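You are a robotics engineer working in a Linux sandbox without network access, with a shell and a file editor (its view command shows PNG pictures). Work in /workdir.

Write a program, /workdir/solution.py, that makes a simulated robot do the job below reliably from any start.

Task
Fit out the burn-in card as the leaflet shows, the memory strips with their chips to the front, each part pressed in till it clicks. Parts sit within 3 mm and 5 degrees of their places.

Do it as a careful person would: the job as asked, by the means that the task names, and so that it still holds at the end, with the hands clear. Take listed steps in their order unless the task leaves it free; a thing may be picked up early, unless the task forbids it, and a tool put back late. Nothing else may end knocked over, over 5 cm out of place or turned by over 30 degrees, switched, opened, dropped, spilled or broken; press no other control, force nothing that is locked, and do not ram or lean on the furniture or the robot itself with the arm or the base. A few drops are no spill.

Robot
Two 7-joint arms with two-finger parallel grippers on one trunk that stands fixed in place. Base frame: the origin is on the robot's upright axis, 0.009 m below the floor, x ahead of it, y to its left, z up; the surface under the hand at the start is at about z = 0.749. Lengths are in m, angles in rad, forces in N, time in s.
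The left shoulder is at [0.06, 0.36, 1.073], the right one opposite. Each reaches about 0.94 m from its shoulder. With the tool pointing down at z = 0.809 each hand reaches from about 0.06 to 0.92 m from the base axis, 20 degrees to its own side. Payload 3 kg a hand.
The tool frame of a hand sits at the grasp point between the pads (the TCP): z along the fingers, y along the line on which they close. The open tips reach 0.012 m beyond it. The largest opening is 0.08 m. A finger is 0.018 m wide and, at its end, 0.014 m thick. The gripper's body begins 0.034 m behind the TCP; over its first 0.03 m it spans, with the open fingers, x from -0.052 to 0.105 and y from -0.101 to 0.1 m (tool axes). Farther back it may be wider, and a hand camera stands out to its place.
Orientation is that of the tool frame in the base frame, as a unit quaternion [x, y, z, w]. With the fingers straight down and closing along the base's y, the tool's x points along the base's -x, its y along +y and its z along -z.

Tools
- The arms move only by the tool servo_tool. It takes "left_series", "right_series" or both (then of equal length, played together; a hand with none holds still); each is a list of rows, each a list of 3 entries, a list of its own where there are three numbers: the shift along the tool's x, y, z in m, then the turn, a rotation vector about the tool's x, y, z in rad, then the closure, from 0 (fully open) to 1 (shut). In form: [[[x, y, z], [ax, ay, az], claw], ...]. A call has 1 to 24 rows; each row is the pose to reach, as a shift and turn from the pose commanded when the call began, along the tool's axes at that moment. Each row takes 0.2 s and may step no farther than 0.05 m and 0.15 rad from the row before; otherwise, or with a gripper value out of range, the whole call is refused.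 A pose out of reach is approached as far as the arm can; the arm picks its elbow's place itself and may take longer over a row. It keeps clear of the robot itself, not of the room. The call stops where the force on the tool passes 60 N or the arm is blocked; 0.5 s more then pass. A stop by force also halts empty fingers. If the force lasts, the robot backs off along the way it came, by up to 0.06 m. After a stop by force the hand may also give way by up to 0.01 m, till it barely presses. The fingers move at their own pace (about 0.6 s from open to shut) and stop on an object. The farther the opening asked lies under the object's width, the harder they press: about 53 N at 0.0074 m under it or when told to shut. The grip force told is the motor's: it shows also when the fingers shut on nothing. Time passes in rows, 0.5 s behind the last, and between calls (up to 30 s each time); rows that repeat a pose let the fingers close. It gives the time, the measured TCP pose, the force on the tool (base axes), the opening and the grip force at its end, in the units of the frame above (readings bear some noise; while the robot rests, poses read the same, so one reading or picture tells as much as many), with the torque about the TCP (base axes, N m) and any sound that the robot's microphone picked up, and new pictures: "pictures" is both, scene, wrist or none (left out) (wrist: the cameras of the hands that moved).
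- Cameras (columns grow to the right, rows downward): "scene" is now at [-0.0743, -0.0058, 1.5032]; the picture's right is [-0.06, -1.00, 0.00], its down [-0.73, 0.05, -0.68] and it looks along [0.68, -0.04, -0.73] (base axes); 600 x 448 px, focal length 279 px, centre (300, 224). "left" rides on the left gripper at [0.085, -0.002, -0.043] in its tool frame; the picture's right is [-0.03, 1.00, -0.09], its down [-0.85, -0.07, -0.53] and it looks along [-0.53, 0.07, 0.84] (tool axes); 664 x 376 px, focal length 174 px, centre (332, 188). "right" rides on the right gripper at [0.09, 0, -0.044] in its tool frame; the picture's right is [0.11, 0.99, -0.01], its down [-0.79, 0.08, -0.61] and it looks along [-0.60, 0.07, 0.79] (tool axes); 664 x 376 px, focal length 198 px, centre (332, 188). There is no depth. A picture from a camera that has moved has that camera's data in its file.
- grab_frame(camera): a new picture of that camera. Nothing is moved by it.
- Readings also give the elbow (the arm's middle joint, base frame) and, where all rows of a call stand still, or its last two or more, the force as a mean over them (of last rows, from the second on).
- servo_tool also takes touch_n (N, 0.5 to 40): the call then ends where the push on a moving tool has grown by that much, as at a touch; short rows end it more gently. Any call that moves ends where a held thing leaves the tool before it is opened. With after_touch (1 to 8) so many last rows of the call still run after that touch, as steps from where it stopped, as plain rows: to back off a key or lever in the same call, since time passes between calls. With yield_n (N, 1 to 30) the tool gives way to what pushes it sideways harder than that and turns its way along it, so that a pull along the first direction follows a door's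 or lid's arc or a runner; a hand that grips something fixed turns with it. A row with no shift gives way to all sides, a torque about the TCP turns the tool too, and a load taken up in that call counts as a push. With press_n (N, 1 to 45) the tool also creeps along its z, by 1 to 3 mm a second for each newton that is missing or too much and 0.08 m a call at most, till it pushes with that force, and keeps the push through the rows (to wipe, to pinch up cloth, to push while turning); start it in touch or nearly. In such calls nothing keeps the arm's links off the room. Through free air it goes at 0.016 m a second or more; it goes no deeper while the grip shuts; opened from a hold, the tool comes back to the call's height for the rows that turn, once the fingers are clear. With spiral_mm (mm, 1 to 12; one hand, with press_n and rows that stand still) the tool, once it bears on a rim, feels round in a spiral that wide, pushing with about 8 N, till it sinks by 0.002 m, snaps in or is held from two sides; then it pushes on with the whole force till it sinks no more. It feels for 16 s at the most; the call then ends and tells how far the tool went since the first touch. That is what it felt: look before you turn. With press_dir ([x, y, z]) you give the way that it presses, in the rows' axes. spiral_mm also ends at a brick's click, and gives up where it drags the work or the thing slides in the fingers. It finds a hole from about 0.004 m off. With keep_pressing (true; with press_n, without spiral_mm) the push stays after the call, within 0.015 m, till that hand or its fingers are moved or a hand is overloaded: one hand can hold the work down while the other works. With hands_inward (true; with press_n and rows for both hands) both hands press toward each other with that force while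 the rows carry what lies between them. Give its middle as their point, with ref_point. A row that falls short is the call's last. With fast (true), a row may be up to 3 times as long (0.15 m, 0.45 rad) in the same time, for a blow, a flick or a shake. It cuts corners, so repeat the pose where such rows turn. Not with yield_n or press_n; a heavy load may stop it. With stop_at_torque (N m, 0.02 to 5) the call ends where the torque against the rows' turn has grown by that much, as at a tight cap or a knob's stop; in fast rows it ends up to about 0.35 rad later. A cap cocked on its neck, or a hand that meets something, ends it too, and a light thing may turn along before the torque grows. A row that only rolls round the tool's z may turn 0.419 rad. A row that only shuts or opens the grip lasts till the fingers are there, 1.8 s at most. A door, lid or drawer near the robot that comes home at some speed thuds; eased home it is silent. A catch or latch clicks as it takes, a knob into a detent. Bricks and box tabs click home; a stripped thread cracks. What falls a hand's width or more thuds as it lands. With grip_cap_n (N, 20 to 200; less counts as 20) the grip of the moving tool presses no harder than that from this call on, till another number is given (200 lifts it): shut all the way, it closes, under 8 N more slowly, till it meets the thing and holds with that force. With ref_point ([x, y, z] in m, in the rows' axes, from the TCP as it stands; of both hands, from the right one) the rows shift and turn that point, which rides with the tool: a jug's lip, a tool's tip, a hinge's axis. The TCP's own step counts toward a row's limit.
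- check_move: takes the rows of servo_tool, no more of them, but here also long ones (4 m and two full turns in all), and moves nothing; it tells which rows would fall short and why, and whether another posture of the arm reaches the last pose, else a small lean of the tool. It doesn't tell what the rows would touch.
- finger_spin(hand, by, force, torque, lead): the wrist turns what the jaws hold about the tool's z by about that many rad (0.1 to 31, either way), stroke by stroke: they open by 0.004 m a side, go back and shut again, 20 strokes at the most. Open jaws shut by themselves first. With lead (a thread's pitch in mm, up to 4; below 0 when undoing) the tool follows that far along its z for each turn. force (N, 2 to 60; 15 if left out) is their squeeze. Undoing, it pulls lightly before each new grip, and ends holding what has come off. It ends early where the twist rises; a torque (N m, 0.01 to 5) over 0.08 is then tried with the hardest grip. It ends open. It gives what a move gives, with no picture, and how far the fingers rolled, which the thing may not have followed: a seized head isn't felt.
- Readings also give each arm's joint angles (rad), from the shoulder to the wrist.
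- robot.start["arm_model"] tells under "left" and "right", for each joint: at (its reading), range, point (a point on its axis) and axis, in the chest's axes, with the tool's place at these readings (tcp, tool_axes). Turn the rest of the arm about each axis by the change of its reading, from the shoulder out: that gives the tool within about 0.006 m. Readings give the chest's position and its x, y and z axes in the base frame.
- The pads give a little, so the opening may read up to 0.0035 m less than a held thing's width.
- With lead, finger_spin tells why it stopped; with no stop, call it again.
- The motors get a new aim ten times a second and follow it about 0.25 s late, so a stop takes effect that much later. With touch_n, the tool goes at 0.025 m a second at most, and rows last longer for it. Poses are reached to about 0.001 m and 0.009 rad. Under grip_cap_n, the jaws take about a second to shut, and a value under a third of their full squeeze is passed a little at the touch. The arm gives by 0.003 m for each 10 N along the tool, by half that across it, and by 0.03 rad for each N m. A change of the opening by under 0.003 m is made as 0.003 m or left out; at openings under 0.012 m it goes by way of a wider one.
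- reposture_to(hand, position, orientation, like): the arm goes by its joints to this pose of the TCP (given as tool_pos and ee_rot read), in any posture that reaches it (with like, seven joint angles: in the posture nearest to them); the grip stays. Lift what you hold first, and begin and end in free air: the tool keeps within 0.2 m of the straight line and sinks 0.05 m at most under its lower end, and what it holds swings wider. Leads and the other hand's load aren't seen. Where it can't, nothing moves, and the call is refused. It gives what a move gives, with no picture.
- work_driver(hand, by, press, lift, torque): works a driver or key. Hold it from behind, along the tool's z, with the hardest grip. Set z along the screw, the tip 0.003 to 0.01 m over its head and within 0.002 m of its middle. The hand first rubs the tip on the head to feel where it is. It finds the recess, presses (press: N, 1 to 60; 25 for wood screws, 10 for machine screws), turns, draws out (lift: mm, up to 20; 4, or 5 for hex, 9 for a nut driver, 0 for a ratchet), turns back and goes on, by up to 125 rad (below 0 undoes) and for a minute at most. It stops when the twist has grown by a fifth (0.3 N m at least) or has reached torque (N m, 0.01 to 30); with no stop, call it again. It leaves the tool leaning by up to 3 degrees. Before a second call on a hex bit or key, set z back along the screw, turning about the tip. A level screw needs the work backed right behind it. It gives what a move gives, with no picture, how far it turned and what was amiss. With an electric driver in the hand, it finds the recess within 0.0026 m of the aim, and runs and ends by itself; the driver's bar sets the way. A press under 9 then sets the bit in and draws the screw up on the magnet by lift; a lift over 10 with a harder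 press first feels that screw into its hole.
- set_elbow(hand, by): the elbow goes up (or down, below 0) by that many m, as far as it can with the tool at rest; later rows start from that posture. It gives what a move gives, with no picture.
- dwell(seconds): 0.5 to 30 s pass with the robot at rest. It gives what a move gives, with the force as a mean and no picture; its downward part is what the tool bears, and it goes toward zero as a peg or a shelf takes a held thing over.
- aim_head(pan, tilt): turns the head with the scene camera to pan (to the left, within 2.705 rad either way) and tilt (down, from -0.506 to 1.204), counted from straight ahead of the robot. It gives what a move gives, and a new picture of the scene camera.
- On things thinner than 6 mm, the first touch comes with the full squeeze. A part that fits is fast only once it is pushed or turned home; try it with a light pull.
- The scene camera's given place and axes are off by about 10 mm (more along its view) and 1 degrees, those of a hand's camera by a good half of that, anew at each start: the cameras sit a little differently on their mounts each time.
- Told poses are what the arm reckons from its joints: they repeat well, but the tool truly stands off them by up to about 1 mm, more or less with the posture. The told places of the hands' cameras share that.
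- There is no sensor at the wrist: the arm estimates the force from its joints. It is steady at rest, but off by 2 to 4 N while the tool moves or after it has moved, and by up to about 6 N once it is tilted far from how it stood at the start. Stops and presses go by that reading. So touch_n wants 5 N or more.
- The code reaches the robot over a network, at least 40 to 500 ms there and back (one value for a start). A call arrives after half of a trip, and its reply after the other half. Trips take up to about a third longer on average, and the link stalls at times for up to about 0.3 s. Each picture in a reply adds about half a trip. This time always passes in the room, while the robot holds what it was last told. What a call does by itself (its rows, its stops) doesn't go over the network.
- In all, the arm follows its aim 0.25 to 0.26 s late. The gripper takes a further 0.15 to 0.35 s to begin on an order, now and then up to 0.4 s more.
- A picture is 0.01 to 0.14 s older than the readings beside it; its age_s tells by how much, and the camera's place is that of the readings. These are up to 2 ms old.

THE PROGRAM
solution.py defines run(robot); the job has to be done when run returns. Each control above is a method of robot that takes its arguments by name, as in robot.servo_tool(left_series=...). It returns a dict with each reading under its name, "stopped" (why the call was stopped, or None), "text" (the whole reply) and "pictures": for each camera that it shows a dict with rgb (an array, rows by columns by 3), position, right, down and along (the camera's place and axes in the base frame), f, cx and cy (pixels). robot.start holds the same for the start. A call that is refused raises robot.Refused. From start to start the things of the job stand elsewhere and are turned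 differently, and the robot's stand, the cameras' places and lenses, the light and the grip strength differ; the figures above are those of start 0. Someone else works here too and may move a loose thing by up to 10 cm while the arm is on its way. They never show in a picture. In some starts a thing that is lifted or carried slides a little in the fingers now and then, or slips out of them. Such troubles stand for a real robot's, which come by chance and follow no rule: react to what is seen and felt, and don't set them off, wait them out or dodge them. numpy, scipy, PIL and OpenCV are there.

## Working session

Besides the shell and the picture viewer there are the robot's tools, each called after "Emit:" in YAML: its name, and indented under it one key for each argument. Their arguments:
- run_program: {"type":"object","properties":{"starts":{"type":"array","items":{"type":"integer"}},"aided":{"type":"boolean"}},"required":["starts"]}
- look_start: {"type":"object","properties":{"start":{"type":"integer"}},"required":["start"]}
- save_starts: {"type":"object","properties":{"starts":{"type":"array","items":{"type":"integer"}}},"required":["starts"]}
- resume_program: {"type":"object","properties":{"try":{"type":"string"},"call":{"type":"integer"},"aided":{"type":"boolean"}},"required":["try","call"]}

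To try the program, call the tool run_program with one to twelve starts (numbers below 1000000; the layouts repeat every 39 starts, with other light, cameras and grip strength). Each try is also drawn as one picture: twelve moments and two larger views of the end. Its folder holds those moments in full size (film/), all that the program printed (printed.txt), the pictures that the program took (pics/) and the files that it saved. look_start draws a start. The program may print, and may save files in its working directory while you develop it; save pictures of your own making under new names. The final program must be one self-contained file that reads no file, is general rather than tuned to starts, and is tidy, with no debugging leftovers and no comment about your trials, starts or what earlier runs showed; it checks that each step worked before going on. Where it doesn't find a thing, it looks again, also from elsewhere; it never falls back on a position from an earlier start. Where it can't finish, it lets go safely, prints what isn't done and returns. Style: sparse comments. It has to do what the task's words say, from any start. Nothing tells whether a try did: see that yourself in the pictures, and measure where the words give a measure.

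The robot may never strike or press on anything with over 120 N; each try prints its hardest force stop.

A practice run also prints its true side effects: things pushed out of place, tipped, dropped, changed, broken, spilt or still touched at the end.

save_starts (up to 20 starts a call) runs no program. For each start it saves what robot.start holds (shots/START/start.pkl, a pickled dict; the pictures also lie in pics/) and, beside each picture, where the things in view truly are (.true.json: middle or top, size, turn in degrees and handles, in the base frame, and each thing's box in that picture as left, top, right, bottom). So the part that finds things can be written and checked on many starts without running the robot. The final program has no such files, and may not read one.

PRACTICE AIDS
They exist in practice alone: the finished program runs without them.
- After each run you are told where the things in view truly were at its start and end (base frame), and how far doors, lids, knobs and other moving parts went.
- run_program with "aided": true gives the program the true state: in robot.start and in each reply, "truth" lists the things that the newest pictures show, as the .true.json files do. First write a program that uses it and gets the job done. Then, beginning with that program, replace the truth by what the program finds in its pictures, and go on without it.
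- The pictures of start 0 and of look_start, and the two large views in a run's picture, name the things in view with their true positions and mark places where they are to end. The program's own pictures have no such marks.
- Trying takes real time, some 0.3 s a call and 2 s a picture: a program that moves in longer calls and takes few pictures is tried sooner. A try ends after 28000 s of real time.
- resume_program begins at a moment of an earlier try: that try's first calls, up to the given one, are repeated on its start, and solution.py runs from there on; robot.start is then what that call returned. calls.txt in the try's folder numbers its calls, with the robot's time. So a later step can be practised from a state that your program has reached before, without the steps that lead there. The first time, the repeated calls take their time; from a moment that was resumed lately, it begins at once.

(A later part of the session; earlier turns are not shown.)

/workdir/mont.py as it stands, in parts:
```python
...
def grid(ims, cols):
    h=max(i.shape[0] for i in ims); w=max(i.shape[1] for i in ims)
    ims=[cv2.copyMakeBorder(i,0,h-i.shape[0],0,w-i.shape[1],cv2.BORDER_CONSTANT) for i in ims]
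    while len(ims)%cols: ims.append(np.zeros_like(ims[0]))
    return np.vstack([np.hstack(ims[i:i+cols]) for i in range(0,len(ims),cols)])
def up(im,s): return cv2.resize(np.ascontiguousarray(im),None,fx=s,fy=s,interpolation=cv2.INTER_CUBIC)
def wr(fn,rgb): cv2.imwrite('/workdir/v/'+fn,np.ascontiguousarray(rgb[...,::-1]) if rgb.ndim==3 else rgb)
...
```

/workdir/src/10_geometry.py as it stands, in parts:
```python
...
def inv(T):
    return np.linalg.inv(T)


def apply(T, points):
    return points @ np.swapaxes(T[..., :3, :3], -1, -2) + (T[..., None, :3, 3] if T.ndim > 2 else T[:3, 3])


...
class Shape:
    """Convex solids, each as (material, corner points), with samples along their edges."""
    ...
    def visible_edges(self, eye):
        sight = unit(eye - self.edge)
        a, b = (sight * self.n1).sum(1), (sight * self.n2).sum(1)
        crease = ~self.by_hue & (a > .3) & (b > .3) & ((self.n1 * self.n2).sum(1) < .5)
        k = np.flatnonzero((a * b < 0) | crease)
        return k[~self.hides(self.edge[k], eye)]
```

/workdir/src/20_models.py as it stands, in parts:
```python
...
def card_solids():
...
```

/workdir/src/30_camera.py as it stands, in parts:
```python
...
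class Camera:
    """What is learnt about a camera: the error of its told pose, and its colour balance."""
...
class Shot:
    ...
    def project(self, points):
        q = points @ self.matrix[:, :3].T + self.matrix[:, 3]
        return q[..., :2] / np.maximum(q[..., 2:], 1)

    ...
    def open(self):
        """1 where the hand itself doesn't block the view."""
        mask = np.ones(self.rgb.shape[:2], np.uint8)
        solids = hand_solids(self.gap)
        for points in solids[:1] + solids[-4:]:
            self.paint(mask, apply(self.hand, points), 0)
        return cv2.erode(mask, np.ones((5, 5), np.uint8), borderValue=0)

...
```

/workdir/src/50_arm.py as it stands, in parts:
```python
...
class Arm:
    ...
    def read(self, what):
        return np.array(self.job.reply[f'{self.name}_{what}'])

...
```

```bash
cd /workdir && for f in src/*.py; do echo "#### $f"; cat $f; done
```

```text
#### src/10_geometry.py
"""Fits out the burn-in card. Lengths are in mm, angles in degrees, poses are 4 x 4 matrices."""
import itertools
from functools import cached_property, lru_cache

import cv2
import numpy as np
from scipy import ndimage
from scipy.spatial import ConvexHull
from scipy.spatial.transform import Rotation

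X, Y, Z = np.eye(3)
CORNERS = np.array(list(itertools.product((-1, 1), repeat=3)))
norm = np.linalg.norm


class Trouble(Exception):
    """A step didn't work out."""


# ---------------------------------------------------------------- geometry

def unit(v):
    return v / (norm(v, axis=-1, keepdims=True) + 1e-12)


def turn(vector):
    return Rotation.from_rotvec(vector, degrees=True).as_matrix()


def turn_of(R):
    return Rotation.from_matrix(R).as_rotvec(degrees=True)


def frame(p=(0, 0, 0), R=np.eye(3)):
    p = np.asarray(p, float)
    T = np.zeros(np.broadcast_shapes(p.shape[:-1], R.shape[:-2]) + (4, 4))
    T[..., :3, :3], T[..., :3, 3], T[..., 3, 3] = R, p, 1
    return T


def inv(T):
    return np.linalg.inv(T)


def apply(T, points):
    return points @ np.swapaxes(T[..., :3, :3], -1, -2) + (T[..., None, :3, 3] if T.ndim > 2 else T[:3, 3])


def shifted(T, by):
    return frame(T[..., :3, 3] + by, T[..., :3, :3])


def nudged(T, x):
    """T shifted by x[:3] and turned about its own origin by x[3:6]."""
    return frame(T[..., :3, 3] + x[..., :3], turn(x[..., 3:6]) @ T[..., :3, :3])


def difference(A, B):
    return np.concatenate([A[..., :3, 3] - B[:3, 3], turn_of(A[..., :3, :3] @ B[:3, :3].T)], -1)


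def heading(v):
    return np.degrees(np.arctan2(v[..., 1], v[..., 0]))


def wrap(angle):
    return (angle + 180) % 360 - 180


def swing(a, b):
    """The shortest turn from direction a to direction b."""
    axis = np.cross(a, b)
    return unit(axis) * np.degrees(np.arctan2(norm(axis), a @ b))


def tool(azimuth, tilt=0):
    """Tool axes with the camera toward azimuth; a tilt over 0 raises the camera."""
    return turn(Z * azimuth) @ turn(-Y * tilt) @ np.diag([1., -1, -1])


def box(x, y, low, high, width, depth, bevel=0):
    half = np.array([width, depth, high - low]) / 2
    points = np.vstack([CORNERS * (half - bevel * (1 - e)) for e in np.eye(3)]) if bevel else CORNERS * half
    return points + [x, y, (low + high) / 2]


def rod(x, y, low, high, radius):
    a = np.arange(12) * np.pi / 6
    return np.vstack([np.c_[x + radius * np.cos(a), y + radius * np.sin(a), 0 * a + z] for z in (low, high)])


def solve(residuals, x, prior, spread, soft, rounds=3):
    """Robust least squares with x held near prior by spread; gives x and its covariance."""
    for _ in range(rounds):
        r = residuals(x)
        J = np.array([residuals(x + e * .01) - r for e in np.eye(len(x))]).T / .01
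        weighted = J.T / (1 + (r / soft) ** 2)
        cov = inv(weighted @ J + np.diag(np.power(spread, -2.)))
        x = x - cov @ (weighted @ r + (x - prior) / np.square(spread))
    return x, cov


class Shape:
    """Convex solids, each as (material, corner points), with samples along their edges."""

    def __init__(self, solids, scale=1., spacing=1.5):
        self.solids = [(material, points * scale) for material, points in solids]
        self.hulls = [ConvexHull(points) for _, points in self.solids]
        self.corners = np.vstack([points for _, points in self.solids])
        planes = [np.unique(hull.equations.round(5), axis=0) for hull in self.hulls]
        self.planes = np.vstack(planes)
        self.first = np.cumsum([0] + [len(p) for p in planes])[:-1]
        rows = []
        for (material, points), hull in zip(self.solids, self.hulls):
            for face, side in itertools.product(range(hull.nsimplex if material else 0), range(3)):
                other = hull.neighbors[face, side]
                n1, n2 = hull.equations[[face, other], :3]
                if other < face or n1 @ n2 > .999:
                    continue
                a, b = points[np.delete(hull.simplices[face], side)]
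                count = int(norm(b - a) / spacing + .3)
                rows += [[*(a + (b - a) * (k + .5) / count), *unit(b - a), *n1, *n2, material in BY_HUE]
                         for k in range(count)]
        self.edge, self.along, self.n1, self.n2, by_hue = np.split(np.reshape(rows, (-1, 13)), [3, 6, 9, 12], 1)
        self.by_hue = by_hue[:, 0] > 0

    def depth(self, points):
        """How deep each point lies in each solid."""
        return -np.maximum.reduceat(points @ self.planes[:, :3].T + self.planes[:, 3], self.first, 1)

    def hides(self, points, eye):
        a = points @ self.planes[:, :3].T + self.planes[:, 3] + .02
        b = self.planes[:, :3] @ eye + self.planes[:, 3] + .02
        t = a / (a - b + 1e-12)
        enter = np.maximum.reduceat(np.where(b < a, t, 0), self.first, 1)
        leave = np.minimum.reduceat(np.where(b >= a, t, 1), self.first, 1)
        return (np.maximum(enter, 0) < leave).any(1)

    def visible_edges(self, eye):
        sight = unit(eye - self.edge)
        a, b = (sight * self.n1).sum(1), (sight * self.n2).sum(1)
        crease = ~self.by_hue & (a > .3) & (b > .3) & ((self.n1 * self.n2).sum(1) < .5)
        k = np.flatnonzero((a * b < 0) | crease)
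        return k[~self.hides(self.edge[k], eye)]
#### src/20_models.py


# ---------------------------------------------------------------- the things, at their nominal size

BY_HUE = {'slot', 'brown', 'orange', 'yellow', 'red', 'brass', 'green'}

# A part's z points away from its socket; its origin is the middle of its body.
PARTS = {
    'strip': [('green', box(0, 0, -15.6, 15.6, 133.3, 1.3))]
             + [('dark', box(x, -1.2, -5.5, 8.5, 11, 1.1)) for x in np.arange(-3.5, 4) * 15.4],
    'relay': [('orange', box(0, 0, -11.4, 11.4, 22.8, 16.2, 1.3)), ('dark', box(0, 0, -17.4, -11, 18, 12))],
    'fuse': [('yellow', box(0, 0, -6, 3.6, 17.7, 3.9, .4)), ('yellow', box(0, 0, 3.6, 6.1, 18.6, 5.1, .4))]
            + [('steel', box(x, 0, -12.6, -5.5, 5.3, .7)) for x in (-4.65, 4.65)],
    'flash': [('brown', box(0, 0, -6.9, 6.8, 31, 26.9, 1.4)), ('navy', box(0, 0, -8.8, -6.9, 34, 27.8)),
              ('dark', box(0, 0, -15, -8.8, 26, 18)), ('dark', box(0, 0, 6, 7.05, 19.1, 14.1))]
             + [('steel', box(x, 0, 6, 7.4, 3.7, 18)) for x in (-11.25, 11.25)],
    'sink': [('alloy', box(0, 0, -11, -7, 28, 28))] + [('alloy', box(0, 4.35 * k, -7, 11, 28, 2)) for k in range(-3, 4)],
    'link': [('red', box(0, 0, -8.9, 8.9, 28.9, 9, 2.1))] + [('brass', rod(x, 0, -18.4, -8.4, 1.75)) for x in (-9.5, 9.5)],
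}

# The leaflet's steps: part, and the middle of each socket's mouth in the card's frame (z from its board).
STEPS = [('strip', [(-22, y, 8.1) for y in (70, 45, 20, -5)]),
         ('relay', [(83, 60, 7.3)]),
         ('fuse', [(83, 22, 7.8), (83, -5, 7.8)]),
         ('flash', [(-76, -52, 7.3), (-26, -52, 7.3)]),
         ('sink', [(24, -52, 5.9)]),
         ('link', [(77, -36, 9.5), (77, -64, 9.5)])]
BOARD = 13.8


def card_solids():
    solids = [(None, box(0, 0, -BOARD, -1.6, 208, 169)), (None, box(0, 0, -1.6, 0, 206, 166))]
    frames = {'strip': ('slot', 139.8, 8.3), 'relay': ('white', 25, 19), 'fuse': ('white', 21.4, 8.2),
              'flash': ('white', 33, 25), 'sink': ('slot', 34.6, 34.6)}
    for kind, mouths in STEPS:
        for x, y, z in mouths:
            if kind == 'link':
                solids += [('jack', rod(x + side * 9.5, y, 0, z, 6.1)) for side in (-1, 1)]
            else:
                solids.append((frames[kind][0], box(x, y, 0, z, *frames[kind][1:])))
            if kind == 'strip':
                latch = box(0, 0, 0, 21.8, 4.3, 7.3)
                solids += [('white', apply(frame([x + side * 70, y, -1.6], turn(Y * side * 10.6)), latch))
                           for side in (-1, 1)]
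    return solids


def hand_solids(gap):
    """The hand in its tool frame."""
    solids = [np.vstack([box(0, 0, -35, -34, 36, 196), box(0, 0, -100, -50, 62, 204)]),
              box(-38, 0, -100, -45.5, 28, 34), rod(0, 0, -220, -100, 56),
              apply(frame([87, 0, -43], turn(-Y * 34)), box(0, 0, -28, 0, 27, 32)),
              np.vstack([box(30, 0, -95, -78, 1, 24), box(85, 0, -72, -58, 1, 24)])]
    for side in (-1, 1):
        root = box(0, side * (gap / 2 + 8.5), -10, -9, 18, 12)
        solids += [box(0, side * (gap / 2 + 7), -9.5, 12, 18, 14),
                   np.vstack([root, box(0, side * (gap / 2 + 20), -36, -30, 21, 14)])]
    return solids
#### src/30_camera.py


# ---------------------------------------------------------------- pictures

class Camera:
    """What is learnt about a camera: the error of its told pose, and its colour balance."""

    def __init__(self):
        self.error = np.zeros(6)
        self.gain = np.ones(3, np.float32)


class Shot:
    def __init__(self, picture, camera, hand, gap):
        self.rgb, self.f, self.camera, self.hand, self.gap = picture['rgb'], picture['f'], camera, hand, gap
        self.centre = np.array([picture['cx'], picture['cy']]) - .5
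        axes = np.array([picture['right'], picture['down'], picture['along']]).T
        self.told = frame(np.array(picture['position']) * 1000, turn(turn_of(axes)))
        self.correct(camera.error)

    def correct(self, error):
        self.pose = self.told @ frame(error[:3], turn(error[3:]))
        self.eye = self.pose[:3, 3]
        lens = np.array([[self.f, 0, self.centre[0]], [0, self.f, self.centre[1]], [0, 0, 1]])
        self.matrix = lens @ inv(self.pose)[:3]

    def project(self, points):
        q = points @ self.matrix[:, :3].T + self.matrix[:, 3]
        return q[..., :2] / np.maximum(q[..., 2:], 1)

    def paint(self, image, points, value):
        outline = cv2.convexHull(np.clip(self.project(points) * 16, -1e6, 1e6).astype(np.int32))
        cv2.fillConvexPoly(image, outline, value, shift=4)

    def flatten(self, image, grid, z):
        """The image as it would lie on the level plane at z; rows run along x."""
        origin, cell, size = grid
        H = self.matrix @ np.array([[0, cell, origin[0]], [cell, 0, origin[1]], [0, 0, z], [0, 0, 1]])
        flat = cv2.warpPerspective(image, H, size[::-1], flags=cv2.INTER_LINEAR | cv2.WARP_INVERSE_MAP)
        flat[np.add.outer(np.arange(size[0]) * H[2, 1], np.arange(size[1]) * H[2, 0]) + H[2, 2] < 20] = 0
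        return flat

    @cached_property
    def open(self):
        """1 where the hand itself doesn't block the view."""
        mask = np.ones(self.rgb.shape[:2], np.uint8)
        solids = hand_solids(self.gap)
        for points in solids[:1] + solids[-4:]:
            self.paint(mask, apply(self.hand, points), 0)
        return cv2.erode(mask, np.ones((5, 5), np.uint8), borderValue=0)

    @property
    def smooth(self):
        return cv2.GaussianBlur(self.rgb * self.camera.gain, (0, 0), .5)


def sample(image, uv, how=cv2.INTER_LINEAR):
    return cv2.remap(image, np.asarray(uv, np.float32), None, how)


def match_edges(shot, shape, T, reach):
    """Edge samples of the shape with the nearest image edge to each, and how many were looked for."""
    k = shape.visible_edges(apply(inv(T), shot.eye))
    if len(k):
        k = k[sample(shot.open, shot.project(apply(T, shape.edge[k]))[None], cv2.INTER_NEAREST)[0] > 0]
    if not len(k):
        return np.zeros((0, 3)), np.zeros((0, 2)), np.zeros((0, 2)), 0
    uv = shot.project(apply(T, shape.edge[k]))
    along = unit(shot.project(apply(T, shape.edge[k] + shape.along[k] * .1)) - uv)
    across = along[:, ::-1] * [1, -1]
    steps = np.arange(-reach - .5, reach + .51, .125)
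    line, image = uv[:, None] + across[:, None] * steps[:, None], shot.smooth
    profile = sum(sample(image, line + along[:, None] * side, cv2.INTER_CUBIC) for side in (-.7, 0, .7)) / 3
    hue = shape.by_hue[k]
    profile[hue] = 1.5 * (profile[hue] - profile[hue].mean(2, keepdims=True))
    slope, steps = norm(profile[:, 8:] - profile[:, :-8], axis=2), steps[5:-5]
    peaks = slope[:, 1:-1] * ((slope[:, 1:-1] >= slope[:, 2:]) & (slope[:, 1:-1] > slope[:, :-2]))
    best = (peaks * np.exp(-.5 * (steps / reach) ** 2)).argmax(1)
    found = peaks[np.arange(len(k)), best] > 12
    return shape.edge[k][found], (uv + across * steps[best, None])[found], across[found], len(k)


def misses(shots, matches, T, scale=1.):
    return np.concatenate([((shot.project(apply(T, points * scale)) - uv) * across).sum(1)
                           for shot, (points, uv, across, _) in zip(shots, matches)])


def fit_edges(shots, shape, T, spread, reaches=(2, 1.5, 1.2), axes=np.eye(3), prior=None):
    """Refines a pose within spread (along axes); also gives the share of the edges that agree."""
    prior = T if prior is None else prior
    basis = np.kron(np.eye(2), axes)
    x = difference(T, prior) @ basis
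    for reach in reaches:
        matches = [match_edges(shot, shape, T, reach) for shot in shots]
        x, _ = solve(lambda v: misses(shots, matches, nudged(prior, basis @ v)), x, 0, spread, reach / 4)
        T = nudged(prior, basis @ x)
    return T, (abs(misses(shots, matches, T)) < .6).sum() / max(sum(m[3] for m in matches), 10)


def spot_card(shot, z, around=None):
    """Where a picture shows the card: its pose and apparent scale on the level z, and the likeness."""
    colours = {None: (40, 95, 60), 'slot': (35, 35, 35), 'white': (190, 190, 190), 'jack': (180, 60, 50)}

    def features(rgb):
        r, g, b = cv2.split(np.sqrt(cv2.GaussianBlur(rgb.astype(np.float32), (0, 0), .8)))
        return cv2.merge([(r + g + b) / 3, 2 * (r - g), 2 * (g - b)])

    def best_of(middle, half, yaws, scales):
        grid = (middle - half, 2, (half, half))
        flat = features(shot.flatten(shot.smooth, grid, z + 4))
        results = []
        for yaw, scale in itertools.product(yaws, scales):
            drawing = np.full((140, 140, 3), (95, 120, 140), np.uint8)
            for material, points in card_solids():
                top = (points[points[:, 2] < 10] @ turn(Z * yaw).T * scale / 2 + 70)[:, 1::-1]
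                cv2.fillConvexPoly(drawing, cv2.convexHull((top * 16).astype(np.int32)), colours[material], shift=4)
            a, b = 70 - np.minimum(abs(turn(Z * yaw)[:2, :2]) @ [54, 45] * scale, 70).astype(int)
            pattern = features(drawing)[a:140 - a, b:140 - b]
            _, likeness, _, (col, row) = cv2.minMaxLoc(cv2.matchTemplate(flat, pattern, cv2.TM_CCOEFF_NORMED))
            results.append((likeness, yaw, scale, *(grid[0] + 2 * np.array([row + 70 - a, col + 70 - b]))))
        return max(results)

    if around is None:
        _, yaw, _, *middle = best_of(np.array([650, 0]), 400, range(-180, 180, 6), (.88, .97, 1.06))
    else:
        yaw, middle = heading(around[:3, 0]), around[:2, 3]
    likeness, yaw, scale, *middle = best_of(np.array(middle), 165, yaw + np.arange(-4, 5, 2), np.arange(.8, 1.16, .025))
    return frame([*middle, z], turn(Z * yaw)), scale, likeness


def calibrate(shots, T, scale, scale_known):
    """Finds a camera's error together with the card's pose and scale; also gives the share of agreeing edges."""
    def residuals(x):
        for shot in shots:
            shot.correct(x[7:])
        return misses(shots, matches, nudged(T, x), x[6] / 100)

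    card, matches = Shape(card_solids(), spacing=2), []
    points = np.repeat(box(0, 0, 4, 4, 170, 130), 2, 0)
    for shot in shots:
        seen, size, _ = spot_card(shot, T[2, 3], T)
        matches.append((points, shot.project(apply(seen, points * size)), np.tile(np.eye(2), (8, 1)), 0))
    prior = np.r_[np.zeros(6), scale * 100, np.zeros(6)]
    spread = [30, 30, 30, .001, .001, 10, .02 if scale_known else 5, 10, 10, 10, 1, 1, 1]
    x = prior
    for soft in (20, 4, 2):
        x, _ = solve(residuals, x, prior, spread, soft)
    for reach in (4, 3, 2, 1.5, 1.2):
        residuals(x)
        matches = [match_edges(shot, card, nudged(T, x) @ np.diag([x[6] / 100] * 3 + [1]), reach) for shot in shots]
        x, _ = solve(residuals, x, prior, spread, reach / 4)
    share = (abs(residuals(x)) < .6).sum() / max(sum(m[3] for m in matches), 10)
    shots[0].camera.error = x[7:]
    return nudged(T, x), x[6] / 100, share
#### src/50_arm.py


# ---------------------------------------------------------------- the arms

class Arm:
    def __init__(self, job, name, side):
        self.job, self.name, self.side = job, name, side
        self.shoulder = np.array([60, 360 * side, 1073])
        self.home = frame([400, 480 * side, 1020], tool(180))
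        self.camera = Camera()
        self.aim = self.pose
        self.jaws = 80

    def read(self, what):
        return np.array(self.job.reply[f'{self.name}_{what}'])

    @property
    def pose(self):
        return frame(self.read('tool_pos') * 1000, Rotation.from_quat(self.read('ee_rot')).as_matrix())

    @property
    def gap(self):
        return float(self.read('opening')) * 1000

    def coordinates(self, T):
        """Place, lean and azimuth of a tool pose, and the wrist's turn from the middle of its range."""
        lean = swing(-Z, T[:3, 2])
        middle = heading(T[:3, 3] - 200 * T[:3, 2] - self.shoulder) + 180 - 45 * self.side
        twist = wrap(heading(turn(-lean) @ T[:3, 0]) - middle)
        return np.r_[T[:3, 3], lean, middle + twist], twist

    def strain(self, T):
        """0 for an easy pose, over 1 for one that is likely out of reach."""
        back = T[:3, 3] - 207 * T[:3, 2] - self.shoulder
        stretch = norm(back - 88 * unit(back - T[:3, 2] * (back @ T[:3, 2])))
        return max(0, (stretch - 670) / 42, (abs(self.coordinates(T)[1]) - 125) / 32, (330 - stretch) / 70)

    def line(self, start, goal, step=40):
        a, b = self.coordinates(start)[0], self.coordinates(goal)[0]
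        d = b - a
        count = int(max(norm(d[:3]) / step, (norm(d[3:6]) + abs(d[6])) / 7.5)) + 1
        return [frame(c[:3], turn(c[3:6]) @ tool(c[6])) for c in a + np.outer(np.arange(1, count + 1) / count, d)]

    def rows(self, poses):
        return {f'{self.name}_series': [[(D[:3, 3] / 1000).tolist(), np.radians(turn_of(D[:3, :3])).tolist(),
                                         1 - self.jaws / 80] for D in inv(self.aim) @ np.array(poses)]}

    def play(self, poses, **options):
        """Follows the poses; tells whether a touch or a force ended the move."""
        for k in range(0, len(poses), 24):
            chunk = poses[k:k + 24]
            reply = self.job.note(self.job.robot.servo_tool(**self.rows(chunk), **options))
            self.aim = chunk[-1]
            if reply['stopped'] or 'out of reach' in reply['text']:
                self.aim = self.pose
                print('   !', reply['stopped'], [l for l in reply['text'].split('\n') if 'out of reach' in l])
                return True
        return False

    def shoot(self):
        picture = self.job.robot.grab_frame(camera=self.name)['pictures'][self.name]
        return Shot(picture, self.camera, self.pose, self.gap)


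def viewpoint(target, azimuth, tilt, distance):
    """The tool pose from which the hand's camera faces the target."""
    R = tool(azimuth, tilt)
    return frame(target - R @ ([87, 0, -43] + distance * np.array([-.56, 0, .83])), R)
```

```bash
cd /workdir && cat dev/collect.py mont.py tr.py pr.sh
```

```text
import pickle, time
class Job:
    def __init__(s, robot):
        s.robot, s.reply = robot, robot.start
        s.left, s.right = Arm(s, 'left', 1), Arm(s, 'right', -1)
    def note(s, r):
        s.reply = r
        return r

def run(robot):
    job = Job(robot); L, R = job.left, job.right
    log = []; things = []
    def shoot(arm, tag):
        r = robot.grab_frame(camera=arm.name); p = r['pictures'][arm.name]
        for t in r['truth']:
            if not any(o['name'] == t['name'] and norm(np.subtract(o['centre'], t['centre'])) < .004 for o in things): things.append(t)
        log.append(dict(tag=tag, arm=arm.name, pic={k: v for k, v in p.items() if k != 'rgb'}, hand=arm.pose, gap=arm.gap, truth=r['truth'], q=arm.read('joint angles')))
        return Shot(p, arm.camera, arm.pose, arm.gap)
    shown = []
    def go(arm, T, check=True):
        path = arm.line(arm.aim, T)
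        if check:
            if arm.strain(T) > 1: return False
            r = robot.check_move(**arm.rows(path[::-1][::int(np.ceil(len(path) / 24))][::-1]))
            if r['text'] not in shown and len(shown) < 4: shown.append(r['text']); print({k: v for k, v in r.items() if k != 'truth'})
            if 'short by' in r['text']: return False
        arm.play(path + [T] * 2)
        return True
    go(L, L.home, False)
    go(R, frame([560, -40, 1010], tool(180, 10)), False)
    t0 = time.process_time()
    card, scale, like = spot_card(shoot(R, 'first'), 755)
    print('first', card[:3, 3], heading(card[:3, 0]), scale, like, time.process_time() - t0)
    scale = .97
    try:
      for arm in (R, L):
        mid = heading(card[:3, 3] - arm.shoulder) + 180 - 45 * arm.side
        shots = []
        for tw, tilts in ((-45, (-25, -15)), (-45, (20, 10, 0, -10)), (-130, (25, 15, 5, -5)), (-130, (-15,)), (40, (-22,)), (40, (22, 10, 0)), (130, (35,)), (130, (5, 15))):
            for t in tilts:
                if go(arm, viewpoint(card[:3, 3], mid - arm.side * tw, t, 215 if t < 0 else 195)):
                    shots.append(shoot(arm, 'cal')); break
        t0 = time.process_time()
        card, scale, share = calibrate(shots, card, scale, arm is L)
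        print('cal', arm.name, len(shots), card[:3, 3].round(2), heading(card[:3, 0]).round(2), scale.round(4), share.round(2), arm.camera.error.round(2), time.process_time() - t0)
        table = card[2, 3] - BOARD * scale
        spots = [(60, 150), (230, 150), (400, 130), (400, -30), (230, 0), (60, -200), (230, -200), (400, -200)] if arm is R else [(-100, 150), (-250, 80), (-250, -60), (-120, -200)]
        for x, y in spots:
            p = apply(card, np.array([x, y, -BOARD])); h = heading(p - arm.shoulder)
            for az, t in ([(h + 20 * arm.side, 30)] if y > -100 else []) + [(h + 180, 25), (h + 180, 10), (h + 180, 0)]:
                if go(arm, viewpoint(p, az, t, 235)): shoot(arm, 'survey'); break
        names = ('flash carrier', 'heat sink', 'orange relay', 'blade fuse', 'bias link', 'memory strip holder')
        for n, th in enumerate(list(things)):
            p = np.array(th['centre']) * 1000
            if th['name'] not in names or (p[1] > 60 or 'holder' in th['name']) != (arm is L): continue
            h = heading(p - arm.shoulder); D = 170 if 'holder' in th['name'] else 155
            cands = [viewpoint(p, h + az, t, D) for az in range(0, 360, 20) for t in (-15, 0, 15, 30, 45)]
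            cands = [T for T in cands if arm.strain(T) < .7 and apply(T, np.vstack(hand_solids(80)))[:, 2].min() > table + 72]
            done = []
            while cands and len(done) < 4:
                sight = lambda T: T[:3, :3] @ [-.56, 0, .83]
                k = int(np.argmax([min([norm(sight(T) - d) for d in done] + [.9]) - abs(arm.coordinates(T)[1]) / 900 - norm(arm.coordinates(T)[0][3:6]) / 90 for T in cands]))
                T = cands.pop(k)
                if go(arm, T): shoot(arm, (th['name'], n, th['centre'])); done.append(sight(T))
            go(arm, shifted(arm.aim, 40 * Z), False)
        print(arm.read('joint angles'))
        go(arm, shifted(arm.aim, 60 * Z), False)
        go(arm, arm.home, False)
    finally:
        pickle.dump(dict(log=log, card=card, scale=scale, err={a.name: a.camera.error for a in (L, R)}, things=things), open('data.pkl', 'wb'))
        print([(t['centre'], t['yaw'], t['size'], t['foot_top_z']) for t in things if t['name'] == 'burn-in card'])
import cv2, numpy as np, pickle, sys, glob
def last_run(k=-1): return sorted(glob.glob('/workdir/runs/*'))[k]
def grid(ims, cols):
    h=max(i.shape[0] for i in ims); w=max(i.shape[1] for i in ims)
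    ims=[cv2.copyMakeBorder(i,0,h-i.shape[0],0,w-i.shape[1],cv2.BORDER_CONSTANT) for i in ims]
    while len(ims)%cols: ims.append(np.zeros_like(ims[0]))
    return np.vstack([np.hstack(ims[i:i+cols]) for i in range(0,len(ims),cols)])
def up(im,s): return cv2.resize(np.ascontiguousarray(im),None,fx=s,fy=s,interpolation=cv2.INTER_CUBIC)
def wr(fn,rgb): cv2.imwrite('/workdir/v/'+fn,np.ascontiguousarray(rgb[...,::-1]) if rgb.ndim==3 else rgb)
def pics(run): return [r['pictures'][c] for n,c,r in pickle.load(open(run+'/log.pkl','rb'))]
import json,glob,sys
def truth(i):
    out=[]
    for f in glob.glob(f'shots/{i}/pics/*.true.json'):
        for t in json.load(open(f))['things']:
            if not any(o['name']==t['name'] and o['centre']==t['centre'] for o in out): out.append(t)
    return out
if __name__=='__main__':
    import os
    ids=sorted(int(i) for i in os.listdir('shots'))
    names=set(t['name'] for i in ids for t in truth(i)); print(names)
    for n in sys.argv[1:]:
        print(n)
        for i in ids:
            print(i,' | '.join('%.3f %.3f z%.3f-%.3f y%4d t%3d'%(*t['centre'][:2],*t['foot_top_z'],t['yaw'],t['tilt']) for t in truth(i) if t['name']==n), [t['size'] for t in truth(i) if t['name']==n][:1])
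R=${1:-$(ls -d /workdir/runs/* | tail -1)}
sed -E "s/the force on the tool changed by as much as was asked; the commanded pose now lies on the row.s line, as far along as the tool got/T/; s/'stops so far[^']*',? ?//; s/'(left|right)_mean force[^']*',? ?//g; s/\(the readings are from after the stop\); the commanded pose is now the measured one//; s/the force on the tool passed its//; s/  +/ /g" $R/printed.txt
```

```bash
cd /workdir && ls runs/009_start39 runs/009_start39/pics | head -40; cat runs/009_start39/printed.txt | cut -c1-400; cat runs/009_start11/printed.txt | cut -c1-400; cat base.py; cat dev/geo0.py
```

```text
runs/009_start39:
calls.txt
data.pkl
film
film.png
pics
printed.txt
solution.py

runs/009_start39/pics:
000_left.json
000_left.png
000_right.json
000_right.png
000_scene.json
000_scene.png
003_right.json
003_right.png
007_right.json
007_right.png
011_right.json
011_right.png
014_right.json
014_right.png
018_right.json
018_right.png
023_right.json
023_right.png
027_right.json
027_right.png
031_right.json
031_right.png
034_right.json
034_right.png
038_right.json
038_right.png
042_right.json
042_right.png
045_right.json
045_right.png
first [685.  25. 755.] -92.0 1.0000000000000002 0.7030954957008362 2.639431809
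{'stopped': None, 'text': 'every row is in reach', 'every row is in reach': '', 'pictures': {}}
cal right 8 [673.49  32.6  763.31] -90.91 0.9795 0.41 [ 8.57 -3.52 -0.45  0.11 -0.13 -0.45] 3.366322149
{'stopped': None, 'text': 'right hand would fall short: row 13, 14, 15, 16, 17 (row 13: joint 7 at its end (1 is at the shoulder); short by 0.0 m and 1.414 rad; another posture of the arm reaches the last pose)', 'right hand would fall short': 'row 13, 14, 15, 16, 17 (row 13: joint 7 at its end (1 is at the shoulder); short by 0.0 m and 1.414 rad; another posture of the arm reaches the last pose)'
{'stopped': None, 'text': 'right hand would fall short: row 13, 14, 15 (row 13: joint 7 at its end (1 is at the shoulder); short by 0.0 m and 1.239 rad; another posture of the arm reaches the last pose)', 'right hand would fall short': 'row 13, 14, 15 (row 13: joint 7 at its end (1 is at the shoulder); short by 0.0 m and 1.239 rad; another posture of the arm reaches the last pose)', 'pictures': {}
{'stopped': None, 'text': 'right hand would fall short: row 13, 14, 15, 16, 17, 18 (row 13: joint 7 at its end (1 is at the shoulder); short by 0.0 m and 1.326 rad; another posture of the arm reaches the last pose)', 'right hand would fall short': 'row 13, 14, 15, 16, 17, 18 (row 13: joint 7 at its end (1 is at the shoulder); short by 0.0 m and 1.326 rad; another posture of the arm reaches the las
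[ 0.485  0.391 -0.115  2.056  0.072  0.7    0.302]
cal left 8 [672.98  32.76 763.03] -90.75 0.9795 0.44 [-0.53  0.14  1.32  0.11  0.31 -0.48] 3.3345850089999995
[ 0.318  0.44  -0.124  1.948  0.079  0.756  0.302]
[([0.673, 0.032, 0.766], -91.0, [0.208, 0.169, 0.033], [0.749, 0.783])]
first [715.  17. 755.] -78.0 1.0000000000000002 0.7368821501731873 2.667272229
{'stopped': None, 'text': 'every row is in reach', 'every row is in reach': '', 'pictures': {}}
cal right 8 [708.2  15.6 762.8] -77.37 0.9915 0.43 [-0.65  0.39  1.28 -0.03 -0.42 -0.02] 3.2879908189999996
{'stopped': None, 'text': 'right hand would fall short: row 13, 14, 15, 16, 17 (row 13: joint 7 at its end (1 is at the shoulder); short by 0.0 m and 1.745 rad; another posture of the arm reaches the last pose)', 'right hand would fall short': 'row 13, 14, 15, 16, 17 (row 13: joint 7 at its end (1 is at the shoulder); short by 0.0 m and 1.745 rad; another posture of the arm reaches the last pose)'
{'stopped': None, 'text': 'right hand would fall short: row 13, 14, 15 (row 13: joint 7 at its end (1 is at the shoulder); short by 0.0 m and 1.588 rad; another posture of the arm reaches the last pose)', 'right hand would fall short': 'row 13, 14, 15 (row 13: joint 7 at its end (1 is at the shoulder); short by 0.0 m and 1.588 rad; another posture of the arm reaches the last pose)', 'pictures': {}
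{'stopped': None, 'text': 'right hand would fall short: row 13, 14, 15, 16, 17, 18 (row 13: joint 7 at its end (1 is at the shoulder); short by 0.0 m and 1.676 rad; another posture of the arm reaches the last pose)', 'right hand would fall short': 'row 13, 14, 15, 16, 17, 18 (row 13: joint 7 at its end (1 is at the shoulder); short by 0.0 m and 1.676 rad; another posture of the arm reaches the las
[0.276 0.284 0.086 2.241 0.356 0.721 1.021]
cal left 8 [708.25  16.96 762.39] -77.09 0.9915 0.42 [-1.14  4.22 -7.2   0.52  0.52 -0.33] 3.2690855389999998
[ 0.293  0.511 -0.079  1.826  0.052  0.806  0.323]
[([0.709, 0.015, 0.766], -77.0, [0.21, 0.17, 0.034], [0.749, 0.782])]
import numpy as np, cv2, pickle, time
from scipy.spatial.transform import Rotation as Rot
np.set_printoptions(suppress=True, precision=2, linewidth=200)
def rx(a): return Rot.from_euler('x', a, degrees=True).as_matrix()
def ry(a): return Rot.from_euler('y', a, degrees=True).as_matrix()
def rz(a): return Rot.from_euler('z', a, degrees=True).as_matrix()
def tool(az, t=0): return rz(az) @ ry(-t) @ np.diag([1., -1, -1])
def view(target, az, t, D):
    R = tool(az, t)
    return np.array(target) - R @ (np.array([87, 0, -43]) + D * np.array([-.56, 0, .83])), R
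Z = np.array([0, 0, 1.])
STD = ('_tool_pos', '_ee_rot', '_ft_', '_opening', '_grasp_force', 'joint', '_elbow', 'chest', 'head', 'time_s','stops so','mean force')
class Bot:
    def __init__(s, robot):
        s.r = robot; s.last = robot.start; s.log = []
        s.gap = {h: min(80, s.last[h + '_opening'] * 1000) if s.last[h + '_grasp_force'] < 5 else 0 for h in ('left', 'right')}
        s.cmd = {h: s.pose(h) for h in s.gap}
    def pose(s, h):
        return np.array(s.last[h + '_tool_pos']) * 1000, Rot.from_quat(s.last[h + '_ee_rot']).as_matrix()
    def go(s, h, p=None, R=None, gap=None, step=45, turn=.14, hold=0, say=None, **kw):
        p = s.cmd[h][0] if p is None else np.array(p, float); R = s.cmd[h][1] if R is None else R
        if gap is not None: s.gap[h] = gap
        while True:
            p0, R0 = s.cmd[h]
            d = R0.T @ (p - p0); w = Rot.from_matrix(R0.T @ R).as_rotvec()
            n = max(1, int(np.ceil(max(np.linalg.norm(d) / step, np.linalg.norm(w) / turn))))
            rows = [[(d * min(k, n) / n / 1000).tolist(), (w * min(k, n) / n).tolist(), 1 - s.gap[h] / 80] for k in range(1, min(n + hold, 24) + 1)]
            s.last = s.r.servo_tool(**{h + '_series': rows}, **kw)
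            s.cmd[h] = (p0 + R0 @ rows[-1][0] * 1000, R0 @ Rot.from_rotvec(rows[-1][1]).as_matrix())
            if s.last['stopped'] or 'press_n' in kw: s.cmd[h] = s.pose(h)
            if np.linalg.norm(s.pose(h)[0]-s.cmd[h][0])>3 and np.linalg.norm(s.last[h+'_ft_force'])<5: print('resync',s.pose(h)[0]-s.cmd[h][0]); s.cmd[h] = s.pose(h)
            if n <= 24 or s.last['stopped']: break
        p1, R1 = s.pose(h)
        extra = [l for l in s.last['text'].split('\n') if not any(k in l.split(':')[0] for k in STD)]
        if say or extra: print(say, h, s.last['time_s'], 'at', p1, 'err', (p1 - p).round(1), np.degrees(Rot.from_matrix(R1 @ R.T).as_rotvec()).round(1), 'F', s.last[h+'_ft_force'], 'op', s.last[h+'_opening'], s.last[h+'_grasp_force'], extra)
        return s.last
    def snap(s, cam, name=''):
        r = s.r.grab_frame(camera=cam); r['state'] = s.last
        s.log.append((name, cam, r))
        return r
    def tell(s, r, name):
        print('   TRUE', [(t['centre'], t['yaw'], t['tilt'], t['foot_top_z']) for t in r['truth'] if t['name'] == name or t['name'] == 'burn-in card'])
    def save(s, fn='log.pkl'):
        pickle.dump(s.log, open(fn, 'wb'))
CY = -90.85
def card(x, y, z): return np.array([673.39, 32.86, 763.1]) + rz(CY) @ np.array([x, y, z]) * .992
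def push(b, h, depth, k=.22, step=1.5, say='push'):
    p = b.pose(h)[0]; r = np.r_[p[:2] - [60, 360 if h == 'left' else -360], 0]; r /= np.linalg.norm(r)
    b.go(h, p - depth * (Z + k * r), step=step, hold=2, say=say + str(depth))
import sys; sys.path.insert(0,'/workdir')
from mont import *
import itertools; np.set_printoptions(suppress=True,linewidth=200)
from scipy.spatial import ConvexHull
from scipy.spatial.transform import Rotation as Rot
from scipy.optimize import least_squares
def box(x,y,z0,z1,w,d,c=0):
    h=np.array([w,d,z1-z0])/2; S=np.array(list(itertools.product((-1,1),repeat=3)))
    V=S*h if not c else np.vstack([S*(h-c*(1-e)) for e in np.eye(3)])
    return V+[x,y,(z0+z1)/2]
def cyl(x,y,z0,z1,r,n=16):
    a=np.arange(n)*2*np.pi/n
    return np.vstack([np.c_[x+r*np.cos(a),y+r*np.sin(a),np.full(n,z)] for z in (z0,z1)])
class Shape:
    def __init__(s,solids,gap=1.5):
        s.V=np.vstack([v for m,v in solids]); pl=[];rows=[];off=0
        for k,(m,V) in enumerate(solids):
            H=ConvexHull(V); pl.append(np.unique(H.equations.round(5),axis=0))
            for f,(tri,nb) in enumerate(zip(H.simplices,H.neighbors)):
                for e,g in enumerate(nb):
                    n1,n2=H.equations[f,:3],H.equations[g,:3]
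                    if g>f and n1@n2<.999 and m:
                        i,j=np.delete(tri,e); l=np.linalg.norm(V[i]-V[j]); n=int(l/gap+.3)
                        if m=='top' and max(n1[2],n2[2])<.9: continue
                        for q in range(n): rows.append([off+i,off+j,(q+.5)/n,*n1,*n2,k,m!='sil'])
            off+=len(V)
        r=np.array(rows); s.i=r[:,0].astype(int); s.j=r[:,1].astype(int); s.f=r[:,2:3]; s.N1=r[:,3:6]; s.N2=r[:,6:9]; s.own=r[:,9].astype(int); s.cr=r[:,10]>0
        s.pl=np.vstack(pl); s.st=np.cumsum([0]+[len(p) for p in pl])[:-1]
        s.P=s.pts(s.V); s.T=s.V[s.j]-s.V[s.i]; s.T/=np.linalg.norm(s.T,axis=1)[:,None]
    def pts(s,V): return V[s.i]*(1-s.f)+V[s.j]*s.f
    def blocked(s,P,eye):
        a=P@s.pl[:,:3].T+s.pl[:,3]+.02; b=s.pl[:,:3]@eye+s.pl[:,3]+.02
        t=a/(a-b+1e-12)
        lo=np.maximum.reduceat(np.where(b<a,t,0),s.st,axis=1); hi=np.minimum.reduceat(np.where(b>=a,t,1),s.st,axis=1)
        return (np.maximum(lo,0)<hi).any(1)
    def visible(s,eye):
        d=eye-s.P; d/=np.linalg.norm(d,axis=1)[:,None]; a=(d*s.N1).sum(1); b=(d*s.N2).sum(1)
        k=np.nonzero((a*b<0)|(s.cr&(a>.3)&(b>.3)&((s.N1*s.N2).sum(1)<.5)))[0]
        return k[~s.blocked(s.P[k],eye)]
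class Cam:
    def __init__(s,p):
        R=np.array([p['right'],p['down'],p['along']]).T; u,_,vt=np.linalg.svd(R)
        s.R0=u@vt; s.c0=p['position']*1000; s.f=p['f']; s.pp=np.array([p['cx'],p['cy']])-.5; s.rgb=p['rgb']; s.im=cv2.GaussianBlur(p['rgb'].astype(np.float32),(0,0),.5); s.set(np.zeros(6))
    def set(s,x): s.c=s.c0+s.R0@x[:3]; s.R=s.R0@Rot.from_rotvec(x[3:]/1000).as_matrix()
    def proj(s,X): Y=(X-s.c)@s.R; return Y[...,:2]/np.maximum(Y[...,2:],1)*s.f+s.pp
def samp(im,uv): return cv2.remap(im,uv[...,0].astype(np.float32),uv[...,1].astype(np.float32),cv2.INTER_CUBIC)
def edges(cam,sh,R,t,rng):
    k=sh.visible(np.linalg.solve(R,cam.c-t)); X=sh.P[k]@R.T+t; u=cam.proj(X); d=cam.proj(X+sh.T[k]@R.T*.1)-u
    d/=np.linalg.norm(d,axis=1)[:,None]+1e-12; n=d[:,::-1]*[1,-1]
    o=np.arange(-rng-.5,rng+.51,.125)
    pr=sum(samp(cam.im,u[:,None]+n[:,None]*o[:,None]+d[:,None]*q) for q in (-.7,0,.7))/3
    ch=~sh.cr[k]; pr[ch]=(pr[ch]-pr[ch].mean(2,keepdims=True))*1.5
    g=np.linalg.norm(pr[:,8:]-pr[:,:-8],axis=2); o=o[4:-4]
    pk=np.zeros_like(g); pk[:,1:-1]=g[:,1:-1]*((g[:,1:-1]>=g[:,2:])&(g[:,1:-1]>g[:,:-2]))
    j=(pk*np.exp(-.5*(o/rng)**2)).argmax(1)
    ok=(pk[np.arange(len(j)),j]>14)&(u>6).all(1)&(u<[658,255]).all(1)
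    return k[ok],(u+n*o[j][:,None])[ok],n[ok]
def fit(build,par,free,cams,pose,pfree,he,hefree=False,gap=1.5,scale=.992,rngs=(4,3,2,1.5,1.5),viewsig=.3):
    par=dict(par); pose=np.array(pose,float); he=np.array(he,float); pv=np.zeros((len(cams),3))
    def Rt(p): return Rot.from_euler('ZYX',p[3:],degrees=True).as_matrix()*scale,p[:3]
    def unpack(x):
        q=dict(par); q.update(zip(free,x)); n=len(free); p=pose.copy(); p[pfree]=x[n:n+len(pfree)]; n+=len(pfree)
        h=x[n:n+6] if hefree else he; n+=6*hefree
        return q,p,h,x[n:].reshape(-1,3)
    for rng in rngs:
        sh=Shape(build(par),gap)
        for c,v in zip(cams,pv): c.set(he+np.r_[v,0,0,0])
        E=[edges(c,sh,*Rt(pose),rng) for c in cams]
        x0=np.r_[[par[k] for k in free],pose[pfree],he if hefree else [],pv.ravel()]
        def res(x):
            q,p,h,pv=unpack(x); R,t=Rt(p); X=sh.pts(np.vstack([v for m,v in build(q)]))@R.T+t; r=[]
            for c,v,(k,u,n) in zip(cams,pv,E):
                c.set(h+np.r_[v,0,0,0]); r.append(((c.proj(X[k])-u)*n).sum(1))
            r=np.concatenate(r); fs=rng/5
            return np.r_[np.sign(r)*fs*np.sqrt(np.log1p((r/fs)**2)),pv.ravel()*.5/viewsig,(x-x0)*.05]
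        S=least_squares(res,x0,method='lm'); par,pose,he,pv=unpack(S.x)
    print('n',len(S.fun),'med',np.median(abs(S.fun)).round(3),'pose',pose.round(2),'he',he.round(2)); print({k:round(float(v),2) for k,v in par.items()}); print('view rms',pv.std(0).round(2))
    return par,pose,he,Shape(build(par),gap),Rt(pose)
def overlay(cam,sh,R,t,s=4,pad=8):
    k=sh.visible(np.linalg.solve(R,cam.c-t)); u=cam.proj(sh.P[k]@R.T+t)
    a=np.maximum(u.min(0).astype(int)-pad,0); b=u.max(0).astype(int)+pad
    im=up((255*(cam.rgb[a[1]:b[1],a[0]:b[0]]/255.)**.6).astype(np.uint8),s)
    for q in (u-a+.5)*s-.5: cv2.circle(im,(int(q[0]*8),int(q[1]*8)),8,(255,0,255),-1,cv2.LINE_AA,3)
    return im
```

View /workdir/start0/pics/000_scene.png

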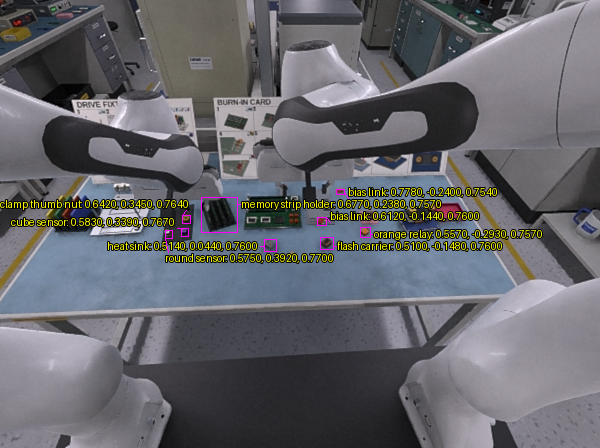

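```bash
cd /workdir && cat > dev/lib.py <<'EOF'
import sys, glob, pickle, time, os
sys.path.insert(0, '/workdir')
from mont import grid, up, wr
for _f in sorted(glob.glob('/workdir/src/*.py')): exec(compile(open(_f).read(), _f, 'exec'))
np.set_printoptions(suppress=True, precision=2, linewidth=200)
def load(run):
    if isinstance(run, int): run = [r for r in sorted(glob.glob(f'/workdir/runs/*_start{run}')) if os.path.exists(r + '/data.pkl')][-1]
    d = pickle.load(open(run + '/data.pkl', 'rb'))
    files = sorted((f for f in glob.glob(run + '/pics/*.png') if not os.path.basename(f).startswith('000_')), key=lambda f: int(os.path.basename(f).split('_')[0]))
    cams = {k: Camera() for k in ('left', 'right')}
    for k in cams: cams[k].error = d['err'][k]
    shots = []
    for f, l in zip(files, d['log']):
        s = Shot(dict(l['pic'], rgb=cv2.imread(f)[..., ::-1].copy()), cams[l['arm']], l['hand'], l['gap'])
        s.tag, s.arm, s.truth, s.q = l['tag'], l['arm'], l.get('truth'), l.get('q')
        shots.append(s)
    d['shots'], d['cams'], d['run'] = shots, cams, run
    return d
def overlay(shot, shape, T, s=4, pad=8, gamma=.7, colour=(255, 0, 255), more=()):
    u = shot.project(apply(T, shape.corners))
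    a = np.maximum(u.min(0).astype(int) - pad, 0); b = u.max(0).astype(int) + pad
    crop = shot.rgb[a[1]:b[1], a[0]:b[0]]
    if not crop.size: return np.zeros((8, 8, 3), np.uint8)
    im = up((255 * (crop / 255.) ** gamma).astype(np.uint8), s)
    for sh, TT, col in [(shape, T, colour)] + list(more):
        if col is None: continue
        k = sh.visible_edges(apply(inv(TT), shot.eye))
        for q in (shot.project(apply(TT, sh.edge[k])) - a + .5) * s - .5: cv2.circle(im, (int(q[0] * 8), int(q[1] * 8)), 7, col, -1, cv2.LINE_AA, 3)
    return im
EOF
cat > dev/t.py <<'EOF'
from lib import *
d=load(39)
cal=[s for s in d['shots'] if s.tag=='cal' and s.arm=='right']
sh=Shape(card_solids(),d['scale'],2)
wr('a.png',grid([overlay(s,sh,d['card'],3.5) for s in cal[:4]],2))
wr('b.png',grid([s.rgb*(1+s.open[...,None])//1//2 if 0 else (s.rgb*(0.5+.5*s.open[...,None])).astype(np.uint8) for s in cal],2))
EOF
cd dev && python t.py
```

```text
(no output)
```

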